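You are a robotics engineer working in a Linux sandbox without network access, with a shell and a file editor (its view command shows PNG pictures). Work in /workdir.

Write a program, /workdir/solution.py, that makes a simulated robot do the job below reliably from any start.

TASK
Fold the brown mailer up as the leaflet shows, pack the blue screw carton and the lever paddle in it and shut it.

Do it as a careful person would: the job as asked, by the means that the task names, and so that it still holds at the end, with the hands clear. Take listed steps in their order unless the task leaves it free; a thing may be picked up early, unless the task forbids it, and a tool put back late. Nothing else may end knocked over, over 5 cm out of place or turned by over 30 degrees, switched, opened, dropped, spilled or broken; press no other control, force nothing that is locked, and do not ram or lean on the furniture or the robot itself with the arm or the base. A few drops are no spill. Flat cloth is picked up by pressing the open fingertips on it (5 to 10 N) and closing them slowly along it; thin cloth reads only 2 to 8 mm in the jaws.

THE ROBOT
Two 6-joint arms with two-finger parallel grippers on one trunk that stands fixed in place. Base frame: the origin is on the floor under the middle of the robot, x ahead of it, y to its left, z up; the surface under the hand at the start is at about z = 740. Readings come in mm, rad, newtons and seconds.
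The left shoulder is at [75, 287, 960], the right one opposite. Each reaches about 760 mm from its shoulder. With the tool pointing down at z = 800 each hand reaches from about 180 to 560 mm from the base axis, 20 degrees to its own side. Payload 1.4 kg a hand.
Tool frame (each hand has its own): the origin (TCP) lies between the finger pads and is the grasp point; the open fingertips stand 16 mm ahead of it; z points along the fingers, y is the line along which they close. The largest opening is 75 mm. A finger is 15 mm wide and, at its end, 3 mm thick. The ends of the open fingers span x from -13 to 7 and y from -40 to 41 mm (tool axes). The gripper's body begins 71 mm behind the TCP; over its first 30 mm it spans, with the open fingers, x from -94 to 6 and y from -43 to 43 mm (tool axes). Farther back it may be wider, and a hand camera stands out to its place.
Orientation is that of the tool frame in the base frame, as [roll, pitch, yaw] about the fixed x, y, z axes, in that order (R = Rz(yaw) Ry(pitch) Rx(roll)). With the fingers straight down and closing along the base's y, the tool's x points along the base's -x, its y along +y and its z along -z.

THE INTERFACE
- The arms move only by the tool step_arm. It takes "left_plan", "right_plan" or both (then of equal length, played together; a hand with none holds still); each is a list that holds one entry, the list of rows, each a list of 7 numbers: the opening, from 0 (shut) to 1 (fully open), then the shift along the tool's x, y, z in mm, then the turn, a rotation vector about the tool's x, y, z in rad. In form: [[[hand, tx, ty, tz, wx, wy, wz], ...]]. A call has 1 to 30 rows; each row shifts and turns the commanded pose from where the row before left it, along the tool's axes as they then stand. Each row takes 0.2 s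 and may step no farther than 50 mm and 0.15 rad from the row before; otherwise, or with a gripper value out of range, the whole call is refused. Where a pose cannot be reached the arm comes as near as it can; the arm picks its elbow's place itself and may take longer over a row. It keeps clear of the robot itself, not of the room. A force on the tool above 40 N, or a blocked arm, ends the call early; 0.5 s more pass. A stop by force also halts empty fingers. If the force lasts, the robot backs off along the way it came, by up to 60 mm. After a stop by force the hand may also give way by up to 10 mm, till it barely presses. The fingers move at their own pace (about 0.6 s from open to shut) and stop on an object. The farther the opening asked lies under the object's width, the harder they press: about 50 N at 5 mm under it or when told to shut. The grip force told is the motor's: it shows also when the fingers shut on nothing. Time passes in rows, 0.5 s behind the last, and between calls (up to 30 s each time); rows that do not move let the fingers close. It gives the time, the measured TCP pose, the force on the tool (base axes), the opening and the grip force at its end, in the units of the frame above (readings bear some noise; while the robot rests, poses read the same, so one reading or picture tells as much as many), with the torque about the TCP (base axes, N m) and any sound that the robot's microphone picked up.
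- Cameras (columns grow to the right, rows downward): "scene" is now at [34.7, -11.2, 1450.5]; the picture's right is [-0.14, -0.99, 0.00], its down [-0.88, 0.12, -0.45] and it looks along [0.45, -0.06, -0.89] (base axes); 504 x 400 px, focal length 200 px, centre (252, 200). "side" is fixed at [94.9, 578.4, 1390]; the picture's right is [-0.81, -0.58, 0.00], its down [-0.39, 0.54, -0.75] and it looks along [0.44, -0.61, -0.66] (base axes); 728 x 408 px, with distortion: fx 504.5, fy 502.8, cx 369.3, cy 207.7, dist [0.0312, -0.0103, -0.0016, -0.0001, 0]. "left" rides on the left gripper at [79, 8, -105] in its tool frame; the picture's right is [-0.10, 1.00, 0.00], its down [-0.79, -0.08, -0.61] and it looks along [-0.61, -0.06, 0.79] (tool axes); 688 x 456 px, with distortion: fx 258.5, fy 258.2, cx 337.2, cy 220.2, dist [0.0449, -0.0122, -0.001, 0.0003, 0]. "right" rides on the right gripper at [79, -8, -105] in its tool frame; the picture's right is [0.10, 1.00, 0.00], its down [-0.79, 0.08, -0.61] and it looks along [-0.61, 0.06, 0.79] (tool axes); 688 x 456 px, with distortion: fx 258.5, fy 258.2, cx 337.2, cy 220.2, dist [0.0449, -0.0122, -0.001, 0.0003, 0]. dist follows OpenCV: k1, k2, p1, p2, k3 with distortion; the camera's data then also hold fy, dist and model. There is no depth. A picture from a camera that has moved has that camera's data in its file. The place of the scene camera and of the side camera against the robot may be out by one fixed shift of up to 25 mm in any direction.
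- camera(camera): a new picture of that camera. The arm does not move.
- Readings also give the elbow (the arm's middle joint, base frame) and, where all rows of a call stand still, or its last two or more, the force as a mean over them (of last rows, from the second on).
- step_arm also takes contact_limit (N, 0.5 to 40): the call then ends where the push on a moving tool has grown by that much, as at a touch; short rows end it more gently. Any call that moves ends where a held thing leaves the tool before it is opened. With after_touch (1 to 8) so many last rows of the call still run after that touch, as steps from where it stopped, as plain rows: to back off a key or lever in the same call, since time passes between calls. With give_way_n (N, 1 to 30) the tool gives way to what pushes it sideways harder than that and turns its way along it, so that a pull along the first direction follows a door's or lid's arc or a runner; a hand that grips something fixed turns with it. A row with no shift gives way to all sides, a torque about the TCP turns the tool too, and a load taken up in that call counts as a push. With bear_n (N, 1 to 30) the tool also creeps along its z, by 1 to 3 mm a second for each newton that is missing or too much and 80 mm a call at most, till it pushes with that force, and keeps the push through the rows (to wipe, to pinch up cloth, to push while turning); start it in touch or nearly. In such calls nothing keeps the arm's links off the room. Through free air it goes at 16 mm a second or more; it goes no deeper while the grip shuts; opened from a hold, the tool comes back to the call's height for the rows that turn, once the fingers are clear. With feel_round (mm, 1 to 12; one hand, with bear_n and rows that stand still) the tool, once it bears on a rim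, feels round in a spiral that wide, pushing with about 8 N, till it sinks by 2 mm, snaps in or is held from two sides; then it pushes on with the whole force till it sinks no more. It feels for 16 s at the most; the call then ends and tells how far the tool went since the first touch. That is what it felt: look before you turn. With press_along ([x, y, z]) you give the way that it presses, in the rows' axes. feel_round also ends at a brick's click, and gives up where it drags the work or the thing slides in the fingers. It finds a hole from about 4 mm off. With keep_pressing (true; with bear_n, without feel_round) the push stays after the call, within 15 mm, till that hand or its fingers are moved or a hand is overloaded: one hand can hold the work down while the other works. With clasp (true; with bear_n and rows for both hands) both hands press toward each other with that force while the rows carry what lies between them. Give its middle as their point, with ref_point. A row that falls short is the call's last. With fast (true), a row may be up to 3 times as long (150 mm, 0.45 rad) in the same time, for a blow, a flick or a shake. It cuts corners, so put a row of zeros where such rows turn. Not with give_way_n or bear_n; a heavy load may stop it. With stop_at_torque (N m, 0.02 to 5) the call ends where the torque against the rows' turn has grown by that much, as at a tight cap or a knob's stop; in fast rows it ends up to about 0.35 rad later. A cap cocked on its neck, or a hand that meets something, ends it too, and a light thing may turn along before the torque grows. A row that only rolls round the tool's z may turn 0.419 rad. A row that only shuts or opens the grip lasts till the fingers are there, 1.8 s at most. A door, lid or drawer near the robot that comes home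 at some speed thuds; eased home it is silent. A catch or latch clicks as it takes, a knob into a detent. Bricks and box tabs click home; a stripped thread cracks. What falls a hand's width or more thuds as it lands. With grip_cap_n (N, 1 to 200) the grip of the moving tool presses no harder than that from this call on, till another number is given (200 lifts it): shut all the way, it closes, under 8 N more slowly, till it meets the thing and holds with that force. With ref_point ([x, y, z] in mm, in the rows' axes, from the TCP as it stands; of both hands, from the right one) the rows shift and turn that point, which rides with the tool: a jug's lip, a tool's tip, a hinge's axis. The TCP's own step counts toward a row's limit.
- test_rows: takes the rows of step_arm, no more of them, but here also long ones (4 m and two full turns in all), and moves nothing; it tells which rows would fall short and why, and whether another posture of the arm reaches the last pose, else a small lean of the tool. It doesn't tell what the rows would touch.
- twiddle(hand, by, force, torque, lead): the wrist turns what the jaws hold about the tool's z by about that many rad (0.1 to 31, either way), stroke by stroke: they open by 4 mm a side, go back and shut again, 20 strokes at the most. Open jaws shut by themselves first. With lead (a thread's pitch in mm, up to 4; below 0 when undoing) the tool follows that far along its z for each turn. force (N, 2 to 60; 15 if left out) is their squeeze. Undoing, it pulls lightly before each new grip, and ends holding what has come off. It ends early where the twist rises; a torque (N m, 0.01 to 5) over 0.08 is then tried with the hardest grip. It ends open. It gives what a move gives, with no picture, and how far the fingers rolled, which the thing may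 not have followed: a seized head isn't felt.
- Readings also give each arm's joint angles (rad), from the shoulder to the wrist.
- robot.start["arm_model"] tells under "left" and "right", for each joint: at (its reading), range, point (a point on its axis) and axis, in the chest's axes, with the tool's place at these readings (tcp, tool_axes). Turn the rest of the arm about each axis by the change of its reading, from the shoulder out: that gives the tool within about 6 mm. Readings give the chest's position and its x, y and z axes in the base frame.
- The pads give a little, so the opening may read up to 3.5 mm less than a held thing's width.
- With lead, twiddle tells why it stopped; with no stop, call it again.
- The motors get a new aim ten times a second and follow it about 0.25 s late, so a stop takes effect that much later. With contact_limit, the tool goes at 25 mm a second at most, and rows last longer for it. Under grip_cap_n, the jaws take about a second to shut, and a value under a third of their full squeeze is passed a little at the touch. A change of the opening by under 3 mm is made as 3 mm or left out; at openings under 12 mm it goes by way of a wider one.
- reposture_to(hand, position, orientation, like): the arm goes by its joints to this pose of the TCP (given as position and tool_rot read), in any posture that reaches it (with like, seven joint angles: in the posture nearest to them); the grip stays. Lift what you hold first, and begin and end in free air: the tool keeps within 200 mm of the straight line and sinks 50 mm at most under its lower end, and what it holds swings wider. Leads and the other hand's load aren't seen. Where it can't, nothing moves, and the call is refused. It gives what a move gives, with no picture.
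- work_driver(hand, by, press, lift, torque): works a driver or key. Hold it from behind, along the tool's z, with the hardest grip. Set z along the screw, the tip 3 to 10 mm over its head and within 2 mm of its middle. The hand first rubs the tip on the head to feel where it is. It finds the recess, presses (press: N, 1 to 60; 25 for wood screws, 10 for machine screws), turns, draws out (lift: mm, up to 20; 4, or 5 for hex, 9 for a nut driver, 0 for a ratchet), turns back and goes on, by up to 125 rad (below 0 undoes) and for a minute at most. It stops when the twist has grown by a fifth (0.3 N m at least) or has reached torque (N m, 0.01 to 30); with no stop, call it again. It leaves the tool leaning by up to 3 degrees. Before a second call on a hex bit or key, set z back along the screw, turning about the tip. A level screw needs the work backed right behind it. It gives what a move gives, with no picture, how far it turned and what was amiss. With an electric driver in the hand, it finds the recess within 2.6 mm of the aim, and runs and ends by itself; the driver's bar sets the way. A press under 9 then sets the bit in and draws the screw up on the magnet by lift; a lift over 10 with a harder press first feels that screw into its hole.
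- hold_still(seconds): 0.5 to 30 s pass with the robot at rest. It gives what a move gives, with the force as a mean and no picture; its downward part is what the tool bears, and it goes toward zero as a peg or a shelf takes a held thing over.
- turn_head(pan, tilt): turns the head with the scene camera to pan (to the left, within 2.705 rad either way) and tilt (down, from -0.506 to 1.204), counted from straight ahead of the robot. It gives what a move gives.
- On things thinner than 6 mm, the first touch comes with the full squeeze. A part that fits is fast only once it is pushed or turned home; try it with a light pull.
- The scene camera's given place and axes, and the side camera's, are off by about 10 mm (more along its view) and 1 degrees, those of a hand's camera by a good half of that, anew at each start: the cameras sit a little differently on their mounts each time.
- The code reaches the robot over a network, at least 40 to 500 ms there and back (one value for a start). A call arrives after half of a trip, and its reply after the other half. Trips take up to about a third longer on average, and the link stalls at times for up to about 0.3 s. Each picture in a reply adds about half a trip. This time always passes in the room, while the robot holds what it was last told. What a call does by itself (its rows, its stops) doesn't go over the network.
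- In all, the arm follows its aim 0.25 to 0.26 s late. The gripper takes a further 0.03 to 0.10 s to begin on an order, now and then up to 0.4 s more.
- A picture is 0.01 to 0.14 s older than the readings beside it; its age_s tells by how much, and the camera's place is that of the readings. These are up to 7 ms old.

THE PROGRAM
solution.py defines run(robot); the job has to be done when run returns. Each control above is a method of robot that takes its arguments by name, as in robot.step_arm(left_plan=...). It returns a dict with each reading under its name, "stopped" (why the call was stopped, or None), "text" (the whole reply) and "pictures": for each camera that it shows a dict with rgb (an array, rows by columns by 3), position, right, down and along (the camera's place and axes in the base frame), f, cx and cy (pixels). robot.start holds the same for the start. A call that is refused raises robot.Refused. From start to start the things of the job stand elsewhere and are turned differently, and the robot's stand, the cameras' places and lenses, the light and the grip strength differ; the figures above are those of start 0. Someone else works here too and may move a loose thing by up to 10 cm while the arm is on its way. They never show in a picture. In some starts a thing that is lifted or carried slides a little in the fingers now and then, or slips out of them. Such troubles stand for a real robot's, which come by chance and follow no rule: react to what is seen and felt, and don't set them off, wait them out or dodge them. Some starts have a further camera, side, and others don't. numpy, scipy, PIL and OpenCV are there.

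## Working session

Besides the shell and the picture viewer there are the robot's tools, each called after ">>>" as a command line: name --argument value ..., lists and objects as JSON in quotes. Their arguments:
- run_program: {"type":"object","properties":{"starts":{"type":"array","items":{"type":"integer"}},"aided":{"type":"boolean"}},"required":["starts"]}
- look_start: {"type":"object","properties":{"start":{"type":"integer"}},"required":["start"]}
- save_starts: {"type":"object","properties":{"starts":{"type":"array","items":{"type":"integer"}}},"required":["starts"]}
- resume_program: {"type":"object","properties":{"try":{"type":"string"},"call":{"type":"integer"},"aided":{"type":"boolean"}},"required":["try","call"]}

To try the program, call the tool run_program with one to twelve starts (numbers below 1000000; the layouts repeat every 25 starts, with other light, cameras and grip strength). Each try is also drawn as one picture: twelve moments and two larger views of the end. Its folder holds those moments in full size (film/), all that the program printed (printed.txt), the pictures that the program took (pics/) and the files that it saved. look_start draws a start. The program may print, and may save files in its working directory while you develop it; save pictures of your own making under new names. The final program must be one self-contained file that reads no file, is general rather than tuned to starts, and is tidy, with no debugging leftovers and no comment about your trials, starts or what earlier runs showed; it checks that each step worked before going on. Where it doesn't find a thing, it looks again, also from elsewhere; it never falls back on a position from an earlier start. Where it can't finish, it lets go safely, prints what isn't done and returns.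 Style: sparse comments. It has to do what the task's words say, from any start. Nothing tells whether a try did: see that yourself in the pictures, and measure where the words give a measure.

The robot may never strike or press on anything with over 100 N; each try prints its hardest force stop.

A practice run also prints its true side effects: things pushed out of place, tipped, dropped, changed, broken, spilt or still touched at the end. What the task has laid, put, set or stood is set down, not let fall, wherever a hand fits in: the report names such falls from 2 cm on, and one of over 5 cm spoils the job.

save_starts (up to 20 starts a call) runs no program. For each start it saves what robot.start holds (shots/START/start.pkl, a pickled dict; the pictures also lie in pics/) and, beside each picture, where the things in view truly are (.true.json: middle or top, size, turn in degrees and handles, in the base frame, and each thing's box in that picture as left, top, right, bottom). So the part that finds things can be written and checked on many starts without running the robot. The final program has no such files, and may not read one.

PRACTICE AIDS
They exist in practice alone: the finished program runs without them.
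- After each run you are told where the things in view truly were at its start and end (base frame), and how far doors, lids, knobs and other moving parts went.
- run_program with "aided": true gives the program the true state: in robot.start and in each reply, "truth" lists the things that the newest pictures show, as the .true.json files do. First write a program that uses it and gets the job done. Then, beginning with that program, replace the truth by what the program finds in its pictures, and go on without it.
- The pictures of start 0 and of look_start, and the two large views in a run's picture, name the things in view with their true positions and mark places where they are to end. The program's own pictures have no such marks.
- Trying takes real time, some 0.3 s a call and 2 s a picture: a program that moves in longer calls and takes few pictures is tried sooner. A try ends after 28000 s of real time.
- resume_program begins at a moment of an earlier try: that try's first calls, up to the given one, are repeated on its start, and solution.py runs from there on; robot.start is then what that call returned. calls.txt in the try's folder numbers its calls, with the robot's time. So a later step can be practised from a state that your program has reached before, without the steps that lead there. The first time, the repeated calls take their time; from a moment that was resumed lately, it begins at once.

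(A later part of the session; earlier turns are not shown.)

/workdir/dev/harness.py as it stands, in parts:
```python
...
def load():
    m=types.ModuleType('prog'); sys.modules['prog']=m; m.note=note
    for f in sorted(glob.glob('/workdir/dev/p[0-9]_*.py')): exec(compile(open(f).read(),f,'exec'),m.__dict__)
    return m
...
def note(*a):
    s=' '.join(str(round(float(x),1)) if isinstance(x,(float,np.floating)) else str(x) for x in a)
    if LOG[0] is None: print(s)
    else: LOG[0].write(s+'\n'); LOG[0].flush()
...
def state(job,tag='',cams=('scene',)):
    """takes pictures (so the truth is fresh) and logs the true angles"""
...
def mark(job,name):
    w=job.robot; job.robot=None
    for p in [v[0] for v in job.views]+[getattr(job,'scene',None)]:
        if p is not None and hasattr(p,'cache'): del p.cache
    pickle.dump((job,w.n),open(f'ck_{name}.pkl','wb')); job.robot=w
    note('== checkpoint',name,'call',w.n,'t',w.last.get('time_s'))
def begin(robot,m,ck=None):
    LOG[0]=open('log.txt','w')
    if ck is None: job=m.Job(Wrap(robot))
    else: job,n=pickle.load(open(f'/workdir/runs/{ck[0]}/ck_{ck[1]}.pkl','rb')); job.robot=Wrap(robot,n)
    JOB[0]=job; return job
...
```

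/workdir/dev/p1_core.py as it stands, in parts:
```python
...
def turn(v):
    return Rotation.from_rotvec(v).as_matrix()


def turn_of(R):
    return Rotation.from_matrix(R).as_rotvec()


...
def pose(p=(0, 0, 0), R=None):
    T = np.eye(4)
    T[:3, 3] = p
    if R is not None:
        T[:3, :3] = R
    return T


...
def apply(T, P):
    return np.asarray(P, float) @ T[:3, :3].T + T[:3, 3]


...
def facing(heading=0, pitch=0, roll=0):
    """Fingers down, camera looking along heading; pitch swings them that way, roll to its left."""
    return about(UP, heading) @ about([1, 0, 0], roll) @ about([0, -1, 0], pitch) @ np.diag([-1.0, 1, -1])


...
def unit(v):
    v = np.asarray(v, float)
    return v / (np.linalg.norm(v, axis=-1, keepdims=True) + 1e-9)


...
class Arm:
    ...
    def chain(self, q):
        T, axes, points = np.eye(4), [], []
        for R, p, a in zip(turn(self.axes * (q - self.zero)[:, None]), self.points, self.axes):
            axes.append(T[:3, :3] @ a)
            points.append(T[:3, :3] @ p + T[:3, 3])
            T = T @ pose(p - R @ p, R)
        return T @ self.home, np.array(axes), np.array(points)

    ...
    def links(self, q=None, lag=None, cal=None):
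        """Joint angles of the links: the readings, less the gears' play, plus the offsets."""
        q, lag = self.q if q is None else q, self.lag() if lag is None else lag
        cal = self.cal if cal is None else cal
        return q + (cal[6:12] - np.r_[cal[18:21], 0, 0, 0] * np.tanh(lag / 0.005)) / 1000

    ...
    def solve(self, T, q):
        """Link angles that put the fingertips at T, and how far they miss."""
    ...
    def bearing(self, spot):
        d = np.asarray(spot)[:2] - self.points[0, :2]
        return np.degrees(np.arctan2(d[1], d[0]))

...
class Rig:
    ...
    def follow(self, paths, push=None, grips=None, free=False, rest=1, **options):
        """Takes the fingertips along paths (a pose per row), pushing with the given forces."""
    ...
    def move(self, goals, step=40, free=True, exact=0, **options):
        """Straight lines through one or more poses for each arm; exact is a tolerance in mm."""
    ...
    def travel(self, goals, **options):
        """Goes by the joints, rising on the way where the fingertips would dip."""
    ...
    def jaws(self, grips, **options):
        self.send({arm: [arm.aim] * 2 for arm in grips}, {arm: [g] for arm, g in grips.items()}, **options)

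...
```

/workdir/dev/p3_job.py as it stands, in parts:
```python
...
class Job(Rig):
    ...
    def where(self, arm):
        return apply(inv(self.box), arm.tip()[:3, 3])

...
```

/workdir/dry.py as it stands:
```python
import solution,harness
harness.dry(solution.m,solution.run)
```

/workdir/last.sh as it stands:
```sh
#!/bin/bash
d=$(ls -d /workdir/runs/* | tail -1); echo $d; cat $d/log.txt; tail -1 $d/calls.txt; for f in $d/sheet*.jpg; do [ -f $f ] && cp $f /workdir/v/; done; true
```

```bash
cd /workdir; ./last.sh
```

```text
/workdir/runs/019_start8
15 [-58.4  28.   13.9] [  66.8 -138.5   14.3] 5.9 [2.6, -0.6, 5.2]
#51 15 | box [424.0, -14.0, 742.0] -79.0 0 | front=11
7 [-57.   30.3   9. ] [  65.  -134.7    8.4] 0.0 [-4.2, -3.3, 5.1]
#52 7 | box [424.0, -14.0, 741.0] -79.0 0 | front=11
in [-60.   28.9   4.2] [  65.4 -122.3    2.8] 0.0 [-13.7, -6.4, 10.2]
#55 in | box [424.0, -14.0, 741.0] -79.0 0 | front=9
a70 [-59.   31.1   4.9] [  76.6 -101.3   30.3] 0.0 [-4.0, -1.2, -9.6]
#57 a70 | box [432.0, -15.0, 743.0] -75.0 1 | front=29
rel [-60.   31.4   4.1] [  68.8 -110.5   16.6] 0.0 [1.6, -1.7, 5.4]
#58 rel | box [433.0, -15.0, 741.0] -74.0 0 | front=14
a90 [-60.   31.4   4.1] [ 63.  -59.5  54.4] 0.0 [-6.5, -2.7, 1.7]
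#60 a90 | box [433.0, -15.0, 741.0] -74.0 0 | front=15
rel [-59.8  31.8   4.3] [  66.5 -106.7   20.8] 0.0 [1.8, -1.4, 6.8]
#61 rel | box [433.0, -15.0, 741.0] -74.0 0 | front=13
a110 [-59.8  31.8   4.3] [ 61.5 -41.5  52.4] 0.0 [-7.1, -2.9, 2.0]
#63 a110 | box [433.0, -15.0, 741.0] -74.0 0 | front=10
rel [-59.8  31.8   4.3] [  66.2 -112.    14.4] 0.0 [1.3, -0.5, 5.7]
#64 rel | box [433.0, -15.0, 741.0] -74.0 0 | front=10
a130 [-59.8  31.8   4.3] [ 63.2 -22.2  48. ] 0.0 [-7.3, -3.0, 4.1]
#66 a130 | box [433.0, -15.0, 741.0] -74.0 0 | front=14
rel [-59.5  31.5   4.5] [  68.7 -110.2   17. ] 0.0 [1.8, -0.9, 6.3]
#67 rel | box [433.0, -15.0, 741.0] -74.0 0 | front=14
wait [-59.5  31.5   4.5] [  68.6 -110.    17.3] 0.0 [1.4, -0.3, 4.9]
#69 wait | box [433.0, -15.0, 741.0] -74.0 0 | front=14
== checkpoint end call 69 t 128.5
real s 70.8 {'step_arm': array([13., 54., 34.]), 'camera': array([6., 9., 0.]), 'hold_still': array([1., 8., 4.])}
69 128.9 s camera
```

```bash
cd /workdir
cat > solution.py <<'EOF'
import sys; sys.path.insert(0,'/workdir/dev')
from harness import *
m=load(); globals().update({k:v for k,v in m.__dict__.items() if k[0]!='_'})
@guard
def run(robot):
    j=begin(robot,m,('009_start8','cal')); L,R=j.left,j.right
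    def rep(t,cams=()): 
        T=inv(j.box)@R.tip(); w=R.opening/2
        note(t,apply(T,[0,w,0]),apply(T,[0,-w,0]),R.opening,j.robot.last['right_grip_force']); return state(j,t,cams)
    P=lambda z,roll,w=75,x=161: j.at(x,0,z,0,0,-roll)@pose([0,-w/2,0])
    j.travel({R:P(30,-3.5),L:j.at(0,-90,60,-70,30,0)})
    j.move({R:P(9,-3.5)},step=10,free=False)
    j.move({R:[P(6,-3.5),P(3,-3.5)]},free=False,push={R:[[0,0,-5],[0,0,-20]]})
    j.follow({R:[P(3,-3.5,71)]*5},push={R:[0,0,-20]},grips={R:[0]},grip_cap_n=12); rep('squeezed',())
    j.follow({R:[P(3,a,R.opening,163) for a in (0,4,8,13,19,25,32,39,46,53,60)]},push={R:[0,0,-20]}); rep('a60',('left',))
    j.follow({R:[P(10,60,75)]*2+[P(20,55,75,158),P(30,50,75,158)]},grips={R:[1]}); rep('open',('left',))
    mark(j,'lift')
    G=lambda a,r=25,lean=None: j.at(165-r*np.cos(np.radians(180-a)),0,1.5+r*np.sin(np.radians(a)),0,0,90-(a if lean is None else lean))
    j.move({R:[P(30,0,75,160),G(50,32,70)]},step=12); rep('round',('left',))
    j.follow({R:[G(a,32,max(a,70)) for a in (50,55,60,65,70,70)]},grips={R:[0]},grip_cap_n=30); rep('shut',('left',))
    a0=70
    for top in (90,115,140,60):
        j.follow({R:[G(a,32) for a in np.linspace(a0,top,2+int(abs(top-a0)/7))]},push={R:[0,0,-3]},grips={R:[0]}); rep(f'a{top}',('left',))
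        a1=top-np.sign(top-a0)*20
        j.follow({R:[G(a,32) for a in np.linspace(top,a1,4)]+[G(a1,32)]*2},grips={R:[0,0,0.5]}); rep('rel',())
        a0=a1
        j.jaws({R:0})
EOF
python dry.py | tail -22
```

```text
squeezed [197.5   0.7   1.6] [197.5   0.7   1.6] 0 0
Traceback (most recent call last):
  File "/workdir/dev/harness.py", line 67, in run
    try: f(robot)
         ~^^^^^^^
  File "/workdir/solution.py", line 15, in run
    j.follow({R:[P(3,a,R.opening,163) for a in (0,4,8,13,19,25,32,39,46,53,60)]},push={R:[0,0,-20]}); rep('a60',('left',))
    ~~~~~~~~^^^^^^^^^^^^^^^^^^^^^^^^^^^^^^^^^^^^^^^^^^^^^^^^^^^^^^^^^^^^^^^^^^^^^^^^^^^^^^^^^^^^^^^^
  File "/workdir/dev/p1_core.py", line 267, in follow
    aims[arm] = arm.aims(path, forces)
                ~~~~~~~~^^^^^^^^^^^^^^
  File "/workdir/dev/p1_core.py", line 195, in aims
    raise Failed(f"the {self.name} hand cannot reach {np.round(T[:3, 3])}")
prog.Failed: the right hand cannot reach [ 441. -176.  743.]

== checkpoint end call 41 t None
real s 0.1 {}
```

```bash
cd /workdir; cat > dev/reach2.py <<'EOF'
import sys; sys.path.insert(0,'/workdir/dev')
from harness import *
m=load(); globals().update({k:v for k,v in m.__dict__.items() if k[0]!='_'})
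j,n=pickle.load(open('/workdir/runs/009_start8/ck_cal.pkl','rb')); R=j.right; R.cal=R.PRIOR.copy()
print(np.degrees(R.range).T, R.points.round(0), R.axes.round(2),sep='\n')
q0=R.solve(pose([420,-300,800],facing(0)),R.links())[0]
print('hinge radius / flap direction (0=away): roll range ok for squeeze lift (jaws 63)')
for r in (250,300,350,400,450,500,550):
    row=[]
    for psi in (0,30,50,70,90,110,130,150,180):
        ok=[]; q=q0
        for roll in range(-3,70,3):
            T=pose([60+r,-300,743],facing(psi-90,0,roll))@pose([0,31,0])
            q,miss=R.solve(T,q)
            if miss<1: ok.append(roll)
        row.append(f'{psi}:{ok[0]}..{ok[-1]}' if ok else f'{psi}:-')
    print(r,'  '.join(row))
EOF
python dev/reach2.py
```

```text
[[-148.  -88.    2.  -88.    2. -118.]
 [ 173.  118.  175.   88.  178.  118.]]
[[  60. -300.  919.]
 [  77. -289.  960.]
 [ 144. -246. 1212.]
 [ 356. -110. 1192.]
 [ 390.  -88. 1118.]
 [ 357. -109. 1082.]]
[[ 0.   0.   1. ]
 [-0.5  0.8  0. ]
 [-0.5  0.8  0. ]
 [-0.5  0.8  0. ]
 [-0.8 -0.5 -0. ]
 [ 0.   0.  -1. ]]
hinge radius / flap direction (0=away): roll range ok for squeeze lift (jaws 63)
250 0:-3..39  30:-3..69  50:-3..69  70:-3..69  90:-3..69  110:-3..66  130:-3..57  150:-3..51  180:-3..51
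300 0:-3..54  30:-3..69  50:-3..69  70:-3..69  90:-3..69  110:-3..60  130:-3..48  150:-3..45  180:-3..42
350 0:-3..57  30:-3..69  50:-3..69  70:-3..69  90:-3..69  110:-3..51  130:-3..42  150:-3..36  180:-3..36
400 0:-3..63  30:-3..69  50:-3..69  70:-3..69  90:-3..63  110:-3..42  130:-3..33  150:-3..27  180:-3..27
450 0:-3..69  30:-3..69  50:-3..69  70:-3..69  90:-3..51  110:-3..27  130:-3..21  150:-3..18  180:-3..21
500 0:0..69  30:-  50:-  70:12..12  90:-  110:-3..0  130:-3..6  150:-3..9  180:-3..12
550 0:-  30:-  50:27..27  70:-  90:-  110:-  130:-  150:-  180:-3..3
```

```bash
cd /workdir; sed -i 's/(0,4,8,13,19,25,32,39,46,53,60)/(0,4,8,13,19,25,32,39,46,52)/; s/P(10,60,75)/P(10,50,75)/; s/P(20,55,75,158),P(30,50,75,158)/P(20,45,75,158),P(30,40,75,158)/; s/R.opening,163/62,163/' solution.py; python dry.py | tail -22
```

```text
squeezed [197.5   0.7   1.6] [197.5   0.7   1.6] 0 0
a60 [183.1   0.4  28. ] [183.1   0.4  28. ] 0 0
open [156.9  -0.2  29.5] [214.4  -0.   77.7] 75 0
== checkpoint lift call 41 t None
round [149.3  -0.2  39.3] [219.7   0.   13.6] 75 0
shut [177.1   0.1  31.1] [177.1   0.1  31.1] 0 0
a90 [166.1   0.1  34. ] [166.1   0.1  34. ] 0 0
rel [157.2  -0.2  38.4] [192.4  -0.1  25.6] 37.5 0
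a115 [152.6   0.2  31. ] [152.6   0.2  31. ] 0 0
rel [142.4  -0.2  31.3] [179.8  -0.1  34.6] 37.5 0
a140 [141.6   0.3  22.6] [141.6   0.3  22.6] 0 0
rel [131.7  -0.3  19.4] [164.1  -0.2  38.1] 37.5 0
a60 [179.9  -0.1  29.7] [179.9  -0.1  29.7] 0 0
rel [153.2   0.2  35.8] [190.1   0.1  29.3] 37.5 0
== checkpoint end call 41 t None
real s 0.3 {}
```

>>> resume_program --try "runs/009_start8" --call 41 --aided true

```text
start 8: the program ran to its end; ended at 87 s after 5 calls; force stops 0; side effects: spares right inner is still touched; picture: runs/020_start8/film.png
truly, at the start (base frame, mm): brown mailer middle [426.0, -13.0, 741.0], turned -79.0 degrees; blue screw carton middle [332.0, 430.0, 750.0], turned -137.0 degrees; brown mailer inside top [430.0, -12.0, 743.0], turned -79.0 degrees; lever paddle middle [528.0, -310.0, 748.0], turned -148.0 degrees; brown mailer left inner wall middle [388.0, 180.0, 741.0], turned to 0.0 degrees (shut 90.0, open 0.0); brown mailer right front ear middle [361.0, -143.0, 741.0], turned to -0.0 degrees (shut 90.0, open 0.0); brown mailer left wall top middle [395.0, 146.0, 741.0], turned to 0.0 degrees (shut 90.0, open 0.0); brown mailer left outer wall middle [402.0, 111.0, 741.0], turned to -0.0 degrees (shut 90.0, open 0.0); brown mailer front wall middle [339.0, -30.0, 741.0], turned to 0.0 degrees (shut 90.0, open 0.0); brown mailer left front ear middle [318.0, 83.0, 741.0], turned to -0.0 degrees (shut 90.0, open 0.0); brown mailer right outer wall middle [450.0, -137.0, 741.0], turned to -0.0 degrees (shut 90.0, open 0.0); brown mailer right wall top middle [456.0, -172.0, 741.0], turned to 0.0 degrees (shut 90.0, open 0.0); brown mailer left back ear middle [490.0, 116.0, 741.0], turned to 0.0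 degrees (shut 90.0, open 0.0); brown mailer right inner wall middle [463.0, -207.0, 741.0], turned to 0.0 degrees (shut 90.0, open 0.0); brown mailer right back ear middle [534.0, -109.0, 741.0], turned to 0.0 degrees (shut 90.0, open 0.0); brown mailer back wall middle [513.0, 4.0, 741.0], turned to -0.0 degrees (shut 90.0, open 0.0)
truly, at the end (base frame, mm): brown mailer middle [426.0, -16.0, 742.0], turned -79.0 degrees; blue screw carton middle [332.0, 430.0, 750.0], turned -137.0 degrees; brown mailer inside top [430.0, -15.0, 743.0], turned -79.0 degrees; lever paddle middle [569.0, -268.0, 748.0], turned -148.0 degrees; brown mailer right inner wall middle [462.0, -199.0, 765.0], turned to 47.7 degrees (shut 90.0, open 0.0); brown mailer right wall top middle [458.0, -175.0, 741.0], turned to 0.2 degrees (shut 90.0, open 0.0); brown mailer right outer wall middle [451.0, -140.0, 741.0], turned to -0.0 degrees (shut 90.0, open 0.0); brown mailer front wall middle [339.0, -33.0, 742.0], turned to 0.0 degrees (shut 90.0, open 0.0); brown mailer right front ear middle [363.0, -146.0, 742.0], turned to 0.0 degrees (shut 90.0, open 0.0); brown mailer right back ear middle [535.0, -112.0, 742.0], turned to 0.0 degrees (shut 90.0, open 0.0); brown mailer left front ear middle [318.0, 80.0, 742.0], turned to 0.0 degrees (shut 90.0, open 0.0); brown mailer left outer wall middle [402.0, 108.0, 742.0], turned to 0.0 degrees (shut 90.0, open 0.0); brown mailer left wall top middle [395.0, 143.0, 742.0], turned to 0.0 degrees (shut 90.0, open 0.0); brown mailer right lid wing middle [620.0, -86.0, 742.0], turned to 0.0 degrees (shut 90.0, open 0.0); brown mailer back wall middle [514.0, 1.0, 742.0], turned to 0.0 degrees (shut 90.0, open 0.0); brown mailer left inner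 wall middle [388.0, 177.0, 742.0], turned to 0.0 degrees (shut 90.0, open 0.0)
truly, parts that move: brown mailer left inner wall turns from 90 (shut) to 0 (open) degrees: 0 at the start, 0 to 0 on the way, 0 at the end; brown mailer right front ear turns from 90 (shut) to 0 (open) degrees: -0 at the start, -0 to -0 on the way, 0 at the end; brown mailer left wall top turns from 90 (shut) to 0 (open) degrees: 0 at the start, 0 to 0 on the way, 0 at the end; brown mailer left outer wall turns from 90 (shut) to 0 (open) degrees: -0 at the start, -0 to -0 on the way, 0 at the end; brown mailer front wall turns from 90 (shut) to 0 (open) degrees: 0 at the start, 0 to 0 on the way, 0 at the end; brown mailer left front ear turns from 90 (shut) to 0 (open) degrees: -0 at the start, -0 to -0 on the way, 0 at the end; brown mailer right outer wall turns from 90 (shut) to 0 (open) degrees: -0 at the start, -0 to -0 on the way, -0 at the end; brown mailer right wall top turns from 90 (shut) to 0 (open) degrees: 0 at the start, 0 to 0.2 on the way, 0.2 at the end
```

```bash
cd /workdir; ./last.sh
```

```text
/workdir/runs/020_start8
squeezed [174.   -0.7   1.5] [228.8  -0.9  -1.2] 54.9 5.3
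#45 squeezed | box [427.0, -16.0, 742.0] -79.0 0 | 
  [ 46 right hand out of reach, approached as far as the arm can : row 10 (row 10: the arm would meet the other arm; short by 9.0 mm and 0.087 rad) ]
Traceback (most recent call last):
  File "/workdir/dev/harness.py", line 67, in run
    try: f(robot)
         ~^^^^^^^
  File "solution.py", line 15, in run
    j.follow({R:[P(3,a,62,163) for a in (0,4,8,13,19,25,32,39,46,52)]},push={R:[0,0,-20]}); rep('a60',('left',))
    ~~~~~~~~^^^^^^^^^^^^^^^^^^^^^^^^^^^^^^^^^^^^^^^^^^^^^^^^^^^^^^^^^^^^^^^^^^^^^^^^^^^^^^
  File "/workdir/dev/p1_core.py", line 270, in follow
    self.send(aims, grips, **options)
    ~~~~~~~~~^^^^^^^^^^^^^^^^^^^^^^^^
  File "/workdir/dev/p1_core.py", line 252, in send
    raise Failed(f"a move was cut short: {trouble} {reply.get(trouble, '')}")
prog.Failed: a move was cut short: right hand out of reach, approached as far as the arm can row 10 (row 10: the arm would meet the other arm; short by 9.0 mm and 0.087 rad)

== checkpoint end call 46 t 87.3
real s 16.7 {'step_arm': array([ 5., 17., 12.])}
46 87.3 s step_arm
```

View /workdir/v/sheet0.jpg

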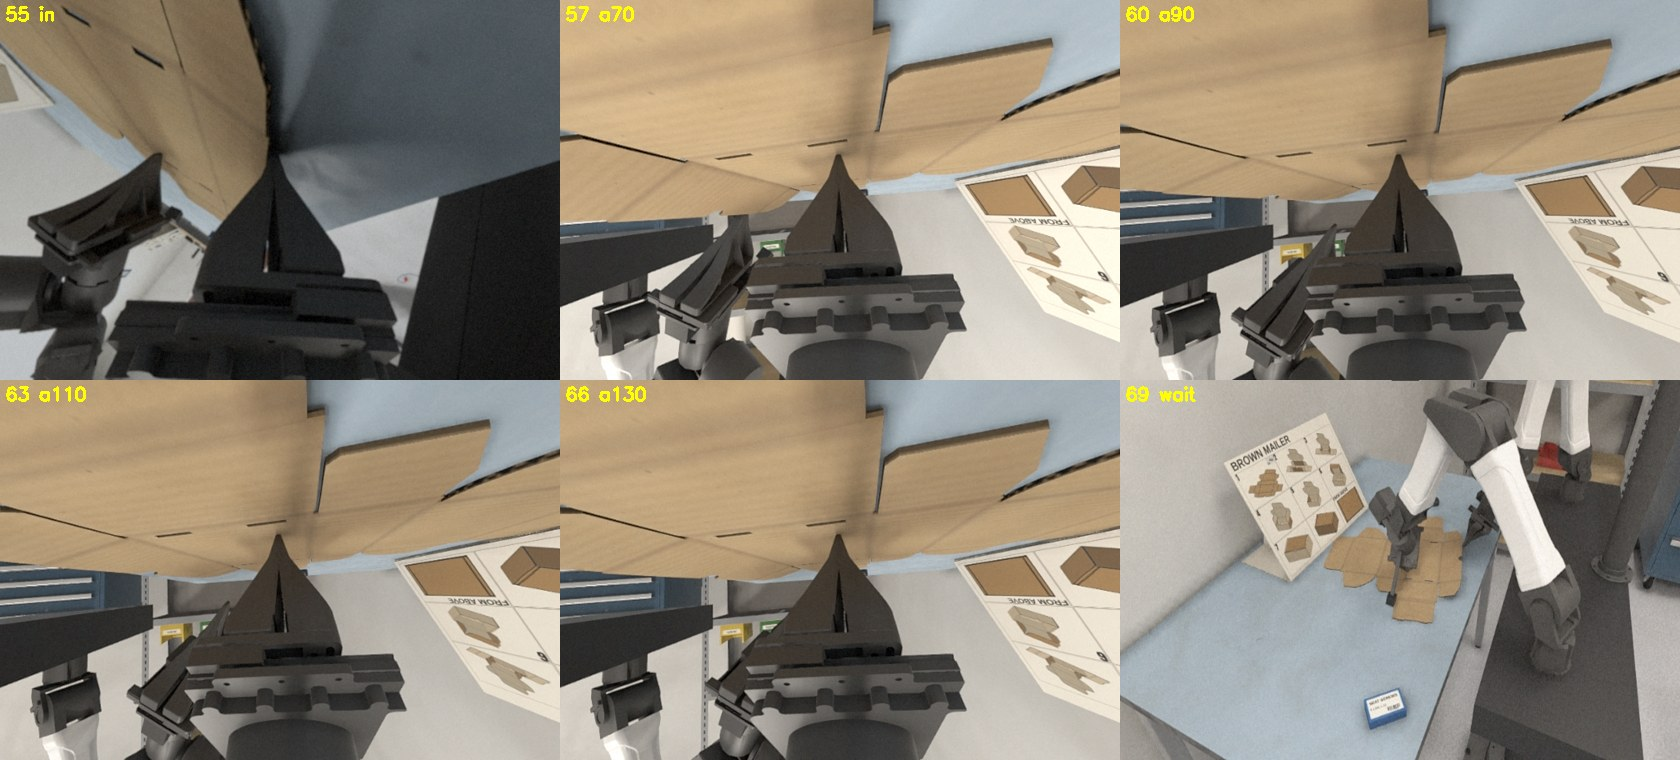

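```bash
cd /workdir; cp solution.py dev/expA.py; sed -i 's#^d=\(.*\); echo \$d;#rm -f /workdir/v/sheet*; d=\1; echo $d;#' last.sh; cat > solution.py <<'EOF'
import sys,re; sys.path.insert(0,'/workdir/dev')
from harness import *
m=load(); globals().update({k:v for k,v in m.__dict__.items() if k[0]!='_'})
@guard
def run(robot):
    j=begin(robot,m,('009_start8','cal')); L,R=j.left,j.right
    rng=np.random.default_rng(1); out=[]
    for a in j.arms: a.cal=np.zeros(21)
    def orient(a,p):
        d=rng.uniform(0,360); lean=60*rng.uniform()**0.7
        return turn(np.radians(lean)*np.array([np.cos(np.radians(d)),np.sin(np.radians(d)),0]))@facing(a.bearing(p)+rng.uniform(-115,115))
    def row(g,A,B): D=inv(A)@B; return [float(v) for v in np.r_[g,D[:3,3],turn_of(D[:3,:3])]]
    t0=time.time()
    while len(out)<900 and time.time()-t0<480:
        body=len(out)%5==4
        mv=j.arms[rng.integers(2)]; fx=L if mv is R else R
        c=np.array([rng.uniform(290,480),rng.uniform(-120,120),rng.uniform(745,880)])
        if body:
            c[1]=mv.side*rng.uniform(-100,250); c[0]=rng.uniform(330,400); Tf=fx.sent@pose(TIP); way=np.array([-1.,0,0]); p=c
        else:
            Tf=pose(c,orient(fx,c)); way=unit([rng.normal()*0.5,-mv.side,rng.normal()*0.15])
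            p=c+rng.normal(size=3)*[50,0,35]-way*rng.uniform(200,300); p[2]=max(p[2],745)
        Tm=pose(p,orient(mv,p))
        qf,e=fx.solve(Tf,fx.q)
        if e>0.3: continue
        q=mv.q; path=[]; qs=[]
        for k in range(29):
            T=pose(p+way*8*k,Tm[:3,:3]); q,e=mv.solve(T,q)
            if e>0.3: break
            path.append(T@pose(-TIP)); qs.append(q)
        if len(path)<(12 if body else 22): continue
        gf,gm=(float(rng.integers(2)) for _ in 'ab')
        rm=[row(gm,mv.sent,path[0])]+[row(gm,A,B) for A,B in zip(path,path[1:])]
        rf=[row(gf,fx.sent,Tf@pose(-TIP))]+[[gf,0,0,0,0,0,0]]*(len(rm)-1)
        try: r=robot.test_rows(**{mv.name+'_plan':[rm],fx.name+'_plan':[rf]})
        except robot.Refused as e: note(e); continue
        out.append(dict(mv=mv.name,qf=qf,qs=np.array(qs),gf=gf,gm=gm,text=r['text'],body=body))
        if len(out)<8: note(r['text'][:330])
    pickle.dump(out,open('probe.pkl','wb')); note(len(out))
EOF
```

```text
(no output)
```

>>> resume_program --try "runs/009_start8" --call 41

```text
start 8: the program ran to its end; ended at 319 s after 590 calls; force stops 0; side effects: none; picture: runs/021_start8/film.png
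truly, at the start (base frame, mm): brown mailer middle [426.0, -13.0, 741.0], turned -79.0 degrees; blue screw carton middle [332.0, 430.0, 750.0], turned -137.0 degrees; brown mailer inside top [430.0, -12.0, 743.0], turned -79.0 degrees; lever paddle middle [528.0, -310.0, 748.0], turned -148.0 degrees; brown mailer left inner wall middle [388.0, 180.0, 741.0], turned to 0.0 degrees (shut 90.0, open 0.0); brown mailer right front ear middle [361.0, -143.0, 741.0], turned to -0.0 degrees (shut 90.0, open 0.0); brown mailer left wall top middle [395.0, 146.0, 741.0], turned to 0.0 degrees (shut 90.0, open 0.0); brown mailer left outer wall middle [402.0, 111.0, 741.0], turned to -0.0 degrees (shut 90.0, open 0.0); brown mailer front wall middle [339.0, -30.0, 741.0], turned to 0.0 degrees (shut 90.0, open 0.0); brown mailer left front ear middle [318.0, 83.0, 741.0], turned to -0.0 degrees (shut 90.0, open 0.0); brown mailer right outer wall middle [450.0, -137.0, 741.0], turned to -0.0 degrees (shut 90.0, open 0.0); brown mailer right wall top middle [456.0, -172.0, 741.0], turned to 0.0 degrees (shut 90.0, open 0.0); brown mailer left back ear middle [490.0, 116.0, 741.0], turned to 0.0 degrees (shut 90.0, open 0.0); brown mailer right inner wall middle [463.0, -207.0, 741.0], turned to 0.0 degrees (shut 90.0, open 0.0); brown mailer right back ear middle [534.0, -109.0, 741.0], turned to 0.0 degrees (shut 90.0, open 0.0); brown mailer back wall middle [513.0, 4.0, 741.0], turned to -0.0 degrees (shut 90.0, open 0.0)
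truly, at the end (base frame, mm): brown mailer middle [426.0, -13.0, 741.0], turned -79.0 degrees; blue screw carton middle [332.0, 430.0, 750.0], turned -137.0 degrees; brown mailer inside top [430.0, -12.0, 743.0], turned -79.0 degrees; lever paddle middle [528.0, -310.0, 748.0], turned -148.0 degrees; brown mailer left inner wall middle [388.0, 180.0, 741.0], turned to 0.0 degrees (shut 90.0, open 0.0); brown mailer right inner wall middle [463.0, -207.0, 741.0], turned to 0.0 degrees (shut 90.0, open 0.0); brown mailer right front ear middle [361.0, -143.0, 741.0], turned to -0.0 degrees (shut 90.0, open 0.0); brown mailer right wall top middle [456.0, -172.0, 741.0], turned to 0.0 degrees (shut 90.0, open 0.0); brown mailer left wall top middle [395.0, 146.0, 741.0], turned to 0.0 degrees (shut 90.0, open 0.0); brown mailer right outer wall middle [450.0, -137.0, 741.0], turned to -0.0 degrees (shut 90.0, open 0.0); brown mailer left outer wall middle [402.0, 111.0, 741.0], turned to -0.0 degrees (shut 90.0, open 0.0); brown mailer left front ear middle [318.0, 83.0, 741.0], turned to -0.0 degrees (shut 90.0, open 0.0); brown mailer left back ear middle [490.0, 116.0, 741.0], turned to 0.0 degrees (shut 90.0, open 0.0); brown mailer front wall middle [339.0, -30.0, 741.0], turned to 0.0 degrees (shut 90.0, open 0.0); brown mailer right back ear middle [534.0, -109.0, 741.0], turned to 0.0 degrees (shut 90.0, open 0.0)
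truly, parts that move: brown mailer left inner wall turns from 90 (shut) to 0 (open) degrees: 0 at the start, 0 to 0 on the way, 0 at the end; brown mailer right front ear turns from 90 (shut) to 0 (open) degrees: -0 at the start, -0 to -0 on the way, -0 at the end; brown mailer left wall top turns from 90 (shut) to 0 (open) degrees: 0 at the start, 0 to 0 on the way, 0 at the end; brown mailer left outer wall turns from 90 (shut) to 0 (open) degrees: -0 at the start, -0 to -0 on the way, -0 at the end; brown mailer front wall turns from 90 (shut) to 0 (open) degrees: 0 at the start, 0 to 0 on the way, 0 at the end; brown mailer left front ear turns from 90 (shut) to 0 (open) degrees: -0 at the start, -0 to -0 on the way, -0 at the end; brown mailer right outer wall turns from 90 (shut) to 0 (open) degrees: -0 at the start, -0 to -0 on the way, -0 at the end; brown mailer right wall top turns from 90 (shut) to 0 (open) degrees: 0 at the start, 0 to 0 on the way, 0 at the end
```

```bash
cd /workdir; ./last.sh
```

```text
/workdir/runs/021_start8
right hand would fall short: row 8, 9, 10, 11, 12, 13, 14, 15, 16, 17, 18, 19, 20, 21, 22, 23, 24, 25, 26, 27, 28, 29 (row 8: the arm would meet the other arm; short by 5.0 mm and 0.0 rad; another posture of the arm reaches the last pose)
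every row is in reach
right hand would fall short: row 16, 17, 18, 19, 20, 21, 22, 23, 24, 25, 26, 27, 28, 29 (row 16: the arm would meet the other arm; short by 7.0 mm and 0.0 rad; another posture of the arm reaches the last pose)
left hand would fall short: row 28, 29 (row 28: the arm would meet the other arm; short by 10.0 mm and 0.0 rad; another posture of the arm reaches the last pose)
right hand would fall short: row 16, 17, 18, 19, 20, 21, 22 (row 16: the arm would meet the robot's body; short by 9.0 mm and 0.0 rad; no clear posture reaches the last pose from here)
left hand would fall short: row 1, 2, 3, 4, 5, 6, 7, 8, 9, 10, 11, 12, 13 (row 1: the arm would meet the robot's body; short by 50.0 mm and 0.419 rad; another posture of the arm reaches the last pose)
right hand would fall short: row 20, 21, 22, 23, 24, 25, 26, 27, 28, 29 (row 20: the arm would meet the other arm; short by 10.0 mm and 0.0 rad; another posture of the arm reaches the last pose)
590
== checkpoint end call 41 t 75.3
real s 480.3 {}
631 318.4 s test_rows
```

```bash
cd /workdir
cat > dev/coll0.py <<'EOF'
import sys,re; sys.path.insert(0,'/workdir/dev')
from harness import *
m=load(); globals().update({k:v for k,v in m.__dict__.items() if k[0]!='_'})
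j,n=pickle.load(open('/workdir/runs/009_start8/ck_cal.pkl','rb'))
D=pickle.load(open('/workdir/runs/021_start8/probe.pkl','rb'))
from collections import Counter
C=Counter(); B=[]
for d in D:
    x=re.findall(r'(\w+) hand would fall short: .*?\(row (\d+): (.*?); short by ([\d.]+) mm and ([\d.]+)',d['text'])
    key=tuple((h==d['mv'],int(r)>1,why[:40]) for h,r,why,s,a in x); C[key]+=1
    if len(x)==1 and key[0][0] and key[0][1]: d['row']=int(x[0][1]); d['short']=float(x[0][3]); d['why']=x[0][2]; B.append(d)
if __name__=='__main__':
    for k,v in C.most_common(): print(v,k)
    print(Counter(d['short'] for d in B))
EOF
python dev/coll0.py
```

```text
216 ((True, True, 'the arm would meet the other arm'),)
164 ()
112 ((True, True, "the arm would meet the robot's body"),)
59 ((True, False, "the arm would meet the robot's body"),)
10 ((False, False, "the arm would meet the robot's body"),)
9 ((True, False, 'the arm would meet the other arm'), (False, False, 'the arm would meet the other arm'))
8 ((False, False, 'the arm would meet the other arm'), (True, False, 'the arm would meet the other arm'))
5 ((False, False, 'the arm would meet the other arm'),)
3 ((True, False, 'the arm would meet the other arm'),)
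1 ((False, True, "the arm would meet the robot's body"),)
1 ((False, False, "the arm would meet the robot's body"), (True, False, "the arm would meet the robot's body"))
1 ((True, False, "the arm would meet the robot's body"), (False, False, 'the arm would meet the other arm'))
1 ((True, True, 'the arm would meet the other arm'), (False, False, "the arm would meet the robot's body"))
Counter({8.0: 51, 4.0: 46, 9.0: 44, 7.0: 41, 5.0: 37, 6.0: 32, 10.0: 30, 3.0: 27, 11.0: 14, 12.0: 6})
```

```bash
cd /workdir; cat > dev/coll1.py <<'EOF'
from coll0 import *
arms={'left':j.left,'right':j.right}
def frames(a,q):
    """frames: forearm(at j3), wrist1 (at j4), wrist2 (at j5), tool; all in a canonical local basis"""
    T,ax,pt=a.chain(q)
    def F(o,z,y): z=unit(z); y=unit(y-z*(y@z)); return pose(o,np.array([np.cross(y,z),y,z]).T)
    return [F(pt[3],pt[3]-pt[2],ax[3]),F(pt[4],ax[4],ax[3]),F(pt[5],T[:3,2],ax[4]),T,F(pt[2],pt[2]-pt[1],ax[2])]
if __name__=='__main__':
    for a in arms.values():
        T,ax,pt=a.chain(a.q); Fs=frames(a,a.q)
        for F in Fs: print(a.name,apply(inv(F),pt[2:]).round(0).tolist(),apply(inv(F),T[:3,3]).round(0))
EOF
cd dev; python coll1.py
```

```text
left [[0.0, 0.0, -252.0], [0.0, 0.0, 0.0], [72.0, 0.0, 44.0], [109.0, -0.0, 6.0]] [242.  11. -28.]
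left [[-89.0, -0.0, -291.0], [-74.0, -0.0, -39.0], [0.0, 0.0, 0.0], [35.0, -0.0, -40.0]] [166.  11. -82.]
left [[-0.0, -252.0, -124.0], [-0.0, 0.0, -109.0], [-0.0, 40.0, -35.0], [0.0, 0.0, 0.0]] [ 11. -43. 131.]
left [[199.0, -64.0, -255.0], [-44.0, -0.0, -240.0], [-82.0, 10.0, -166.0], [-44.0, 0.0, -131.0]] [-0.  0.  0.]
left [[0.0, 0.0, 0.0], [252.0, -0.0, 11.0], [299.0, -0.0, -58.0], [263.0, -0.0, -97.0]] [ 235.   11. -232.]
right [[0.0, -0.0, -252.0], [0.0, 0.0, 0.0], [72.0, -0.0, 43.0], [109.0, 0.0, 5.0]] [242. -11. -31.]
right [[86.0, -0.0, 291.0], [74.0, 0.0, 40.0], [0.0, 0.0, 0.0], [-35.0, 0.0, 39.0]] [-166.  -11.   82.]
right [[-0.0, 252.0, -121.0], [-0.0, 0.0, -109.0], [-0.0, -40.0, -35.0], [0.0, 0.0, 0.0]] [ 11.  43. 131.]
right [[199.0, 65.0, -252.0], [-44.0, 0.0, -240.0], [-82.0, -10.0, -166.0], [-44.0, -0.0, -131.0]] [0. 0. 0.]
right [[0.0, 0.0, 0.0], [252.0, 0.0, 15.0], [299.0, 0.0, -54.0], [264.0, 0.0, -93.0]] [ 235.  -11. -228.]
```

```bash
cd /workdir; cat > dev/coll1.py <<'EOF'
from coll0 import *
arms={'left':j.left,'right':j.right}
def frames(a,q):
    T,ax,pt=a.chain(q); c=apply(T,[-44,0,-166]); x=unit(pt[4]-c); x=ax[4]*np.sign(ax[4]@x)
    def F(o,z,x): z=unit(z); x=unit(x-z*(x@z)); return pose(o,np.array([x,np.cross(z,x),z]).T)
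    return np.array([F(pt[3],pt[3]-pt[2],np.cross(ax[3],pt[3]-pt[2])),F(c,np.cross(x,ax[3])*np.sign(np.cross(x,ax[3])@(c-pt[3])),x),F(c,T[:3,2],x),T])
# link, x,y,z,r, rides with finger
S=[(3,0,2,8,8,1),(3,-10,4,-18,15,1),(3,-15,10,-48,22,1),(3,-60,10,-52,24,1),(3,-14,24,-84,22,0),(3,-74,24,-84,22,0),(3,-44,0,-115,34,0),(3,79,0,-108,16,0),(3,35,0,-115,14,0),
   (2,0,0,0,36,0),(1,55,0,0,34,0),(1,60,0,-20,30,0),(0,0,20,0,36,0),(0,0,0,-70,34,0),(0,0,0,-140,34,0),(0,0,0,-230,45,0)]
S=np.array(S,float); LK=S[:,0].astype(int); W=S[:,5]; P0=S[:,1:5]
def balls(Fs,g,P):
    out=[]
    for s in (1,-1):
        p=P[:,:3]*[1,s,1]; p=p[None]+s*(g[:,None]*W[None]*37.5)[...,None]*[0,1,0]
        F=Fs[:,LK]; out.append(np.einsum('nsij,nsj->nsi',F[...,:3,:3],p)+F[...,:3,3])
    return np.concatenate(out,1),np.r_[P[:,3],P[:,3]]
def dist(A,ga,Bf,gb,P):
    a,r=balls(A,ga,P); b,_=balls(Bf,gb,P)
    d=np.linalg.norm(a[:,:,None]-b[:,None],axis=-1)-r[:,None]-r[None]
    return d.reshape(len(d),-1).min(1)
if __name__=='__main__':
    rows=[]
    for d in D:
        if d['body']: continue
        mv=arms[d['mv']]; fx=j.left if mv is j.right else j.right
        if 'row' in d and 'other arm' in d['why']:
            t=d['row']-1-d['short']/8
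            if t<0: continue
            k=int(t); q=d['qs'][k]+(d['qs'][min(k+1,len(d['qs'])-1)]-d['qs'][k])*(t-k)
            rows.append((frames(mv,q),d['gm'],frames(fx,d['qf']),d['gf'],1))
        elif 'every row' in d['text']:
            for q in d['qs'][::-4][:3]: rows.append((frames(mv,q),d['gm'],frames(fx,d['qf']),d['gf'],0))
    A,ga,Bf,gb,eq=(np.array(x) for x in zip(*rows)); print(len(A),eq.sum())
    for name,(u,v) in dict(actual=(ga,gb),open=(ga*0+1,gb*0+1)).items():
        def res(x):
            d=dist(A,u,Bf,v,P0+x[1:].reshape(-1,4))-x[0]
            return np.r_[np.where(eq,d,np.minimum(d,0))/3,x[1:]/10]
        x=np.zeros(1+P0.size); r0=res(x)[:len(A)][eq==1]*3; print(name,'init',np.percentile(r0,[5,25,50,75,95]))
        x[0]=np.median(r0); f=m.least_squares(res,x,loss='soft_l1',max_nfev=25)
        r=f.fun[:len(A)]*3; print(' margin',f.x[0],'res',np.percentile(r[eq==1],[2,10,50,90,98]),r[eq==0].min())
        P=P0+f.x[1:].reshape(-1,4); print(np.c_[LK,P,W].round(0).astype(int).tolist()); pickle.dump((P,f.x[0]),open(f'coll_{name}.pkl','wb'))
EOF
cd dev; time python coll1.py
```

```text
684 216
actual init [-28.7 -10.3   2.4  10.8  24.6]
 margin -19.230197547905455 res [-8.3 -4.6  0.2  6.2 18.2] -9.610541140970462
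[[3, -6, 5, 28, 13, 1], [3, -10, 4, -20, 11, 1], [3, 1, 18, -52, 18, 1], [3, -85, 19, -48, 14, 1], [3, -6, 47, -80, 19, 0], [3, -94, 46, -70, 18, 0], [3, -50, 12, -139, 25, 0], [3, 88, 0, -121, 20, 0], [3, 29, -1, -110, 16, 0], [2, 7, 2, -6, 40, 0], [1, 72, 4, 8, 39, 0], [1, 71, 2, -29, 38, 0], [0, 1, 15, 7, 45, 0], [0, 8, 18, -67, 20, 0], [0, 15, -5, -126, 21, 0], [0, -11, -28, -234, 52, 0]]
open init [-30.8 -18.2  -1.4   8.6  20.4]
 margin -18.509137170042663 res [-7.5 -3.7  0.3  5.4 10.4] -8.916142472722182
[[3, 3, 16, 14, 17, 1], [3, -11, 3, -14, 9, 1], [3, 7, 18, -61, 16, 1], [3, -87, 16, -58, 18, 1], [3, -11, 19, -86, 11, 0], [3, -92, 10, -89, 14, 0], [3, -49, -12, -144, 27, 0], [3, 90, 0, -121, 18, 0], [3, 48, -9, -114, 14, 0], [2, 5, 0, -1, 43, 0], [1, 70, 3, 9, 40, 0], [1, 67, 0, -31, 40, 0], [0, 1, 19, 6, 43, 0], [0, 7, 16, -61, 23, 0], [0, 9, 0, -131, 20, 0], [0, -7, -16, -235, 50, 0]]
real	2m8.318s
user	1m51.927s
sys	0m20.727s
```

```bash
cd /workdir; cat > dev/coll2.py <<'EOF'
from coll1 import *
P,mg=pickle.load(open('/workdir/dev/coll_open.pkl','rb')); P=P.copy(); P[:,3]+=mg/2
def boxd(p,x):
    d=np.stack([p[...,0]-x[0],np.abs(p[...,2]-(x[1]+x[2])/2)-(x[1]-x[2])/2],-1)
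    return np.linalg.norm(np.maximum(d,0),axis=-1)+np.minimum(d.max(-1),0)
if __name__=='__main__':
    rows=[]
    for d in D:
        if 'row' in d and 'body' in d['why']:
            mv=arms[d['mv']]; t=max(0,d['row']-1-d['short']/8); k=int(t); q=d['qs'][k]+(d['qs'][min(k+1,len(d['qs'])-1)]-d['qs'][k])*(t-k)
            rows.append(frames(mv,q))
    c,r=balls(np.array(rows),np.ones(len(rows)),P)
    f=m.least_squares(lambda x:(boxd(c,x)-r).min(1)/3,[170,890,860],loss='soft_l1'); print(f.x,np.percentile(f.fun*3,[2,10,50,90,98]))
    i=(boxd(c,f.x)-r).argmin(1); print(np.sort(c[np.arange(len(c)),i][:,2]).round()[::5], Counter(i%16))
EOF
cd dev; python coll2.py
```

```text
[165.  865.  815.9] [-15.9 -11.6   0.5   7.5  18.1]
[791. 810. 813. 820. 827. 829. 831. 835. 837. 840. 843. 848. 850. 853. 855. 856. 859. 862. 868. 869. 873. 876. 893.] Counter({np.int64(2): 38, np.int64(0): 34, np.int64(7): 16, np.int64(3): 15, np.int64(5): 3, np.int64(9): 2, np.int64(10): 2, np.int64(8): 1, np.int64(6): 1})
```

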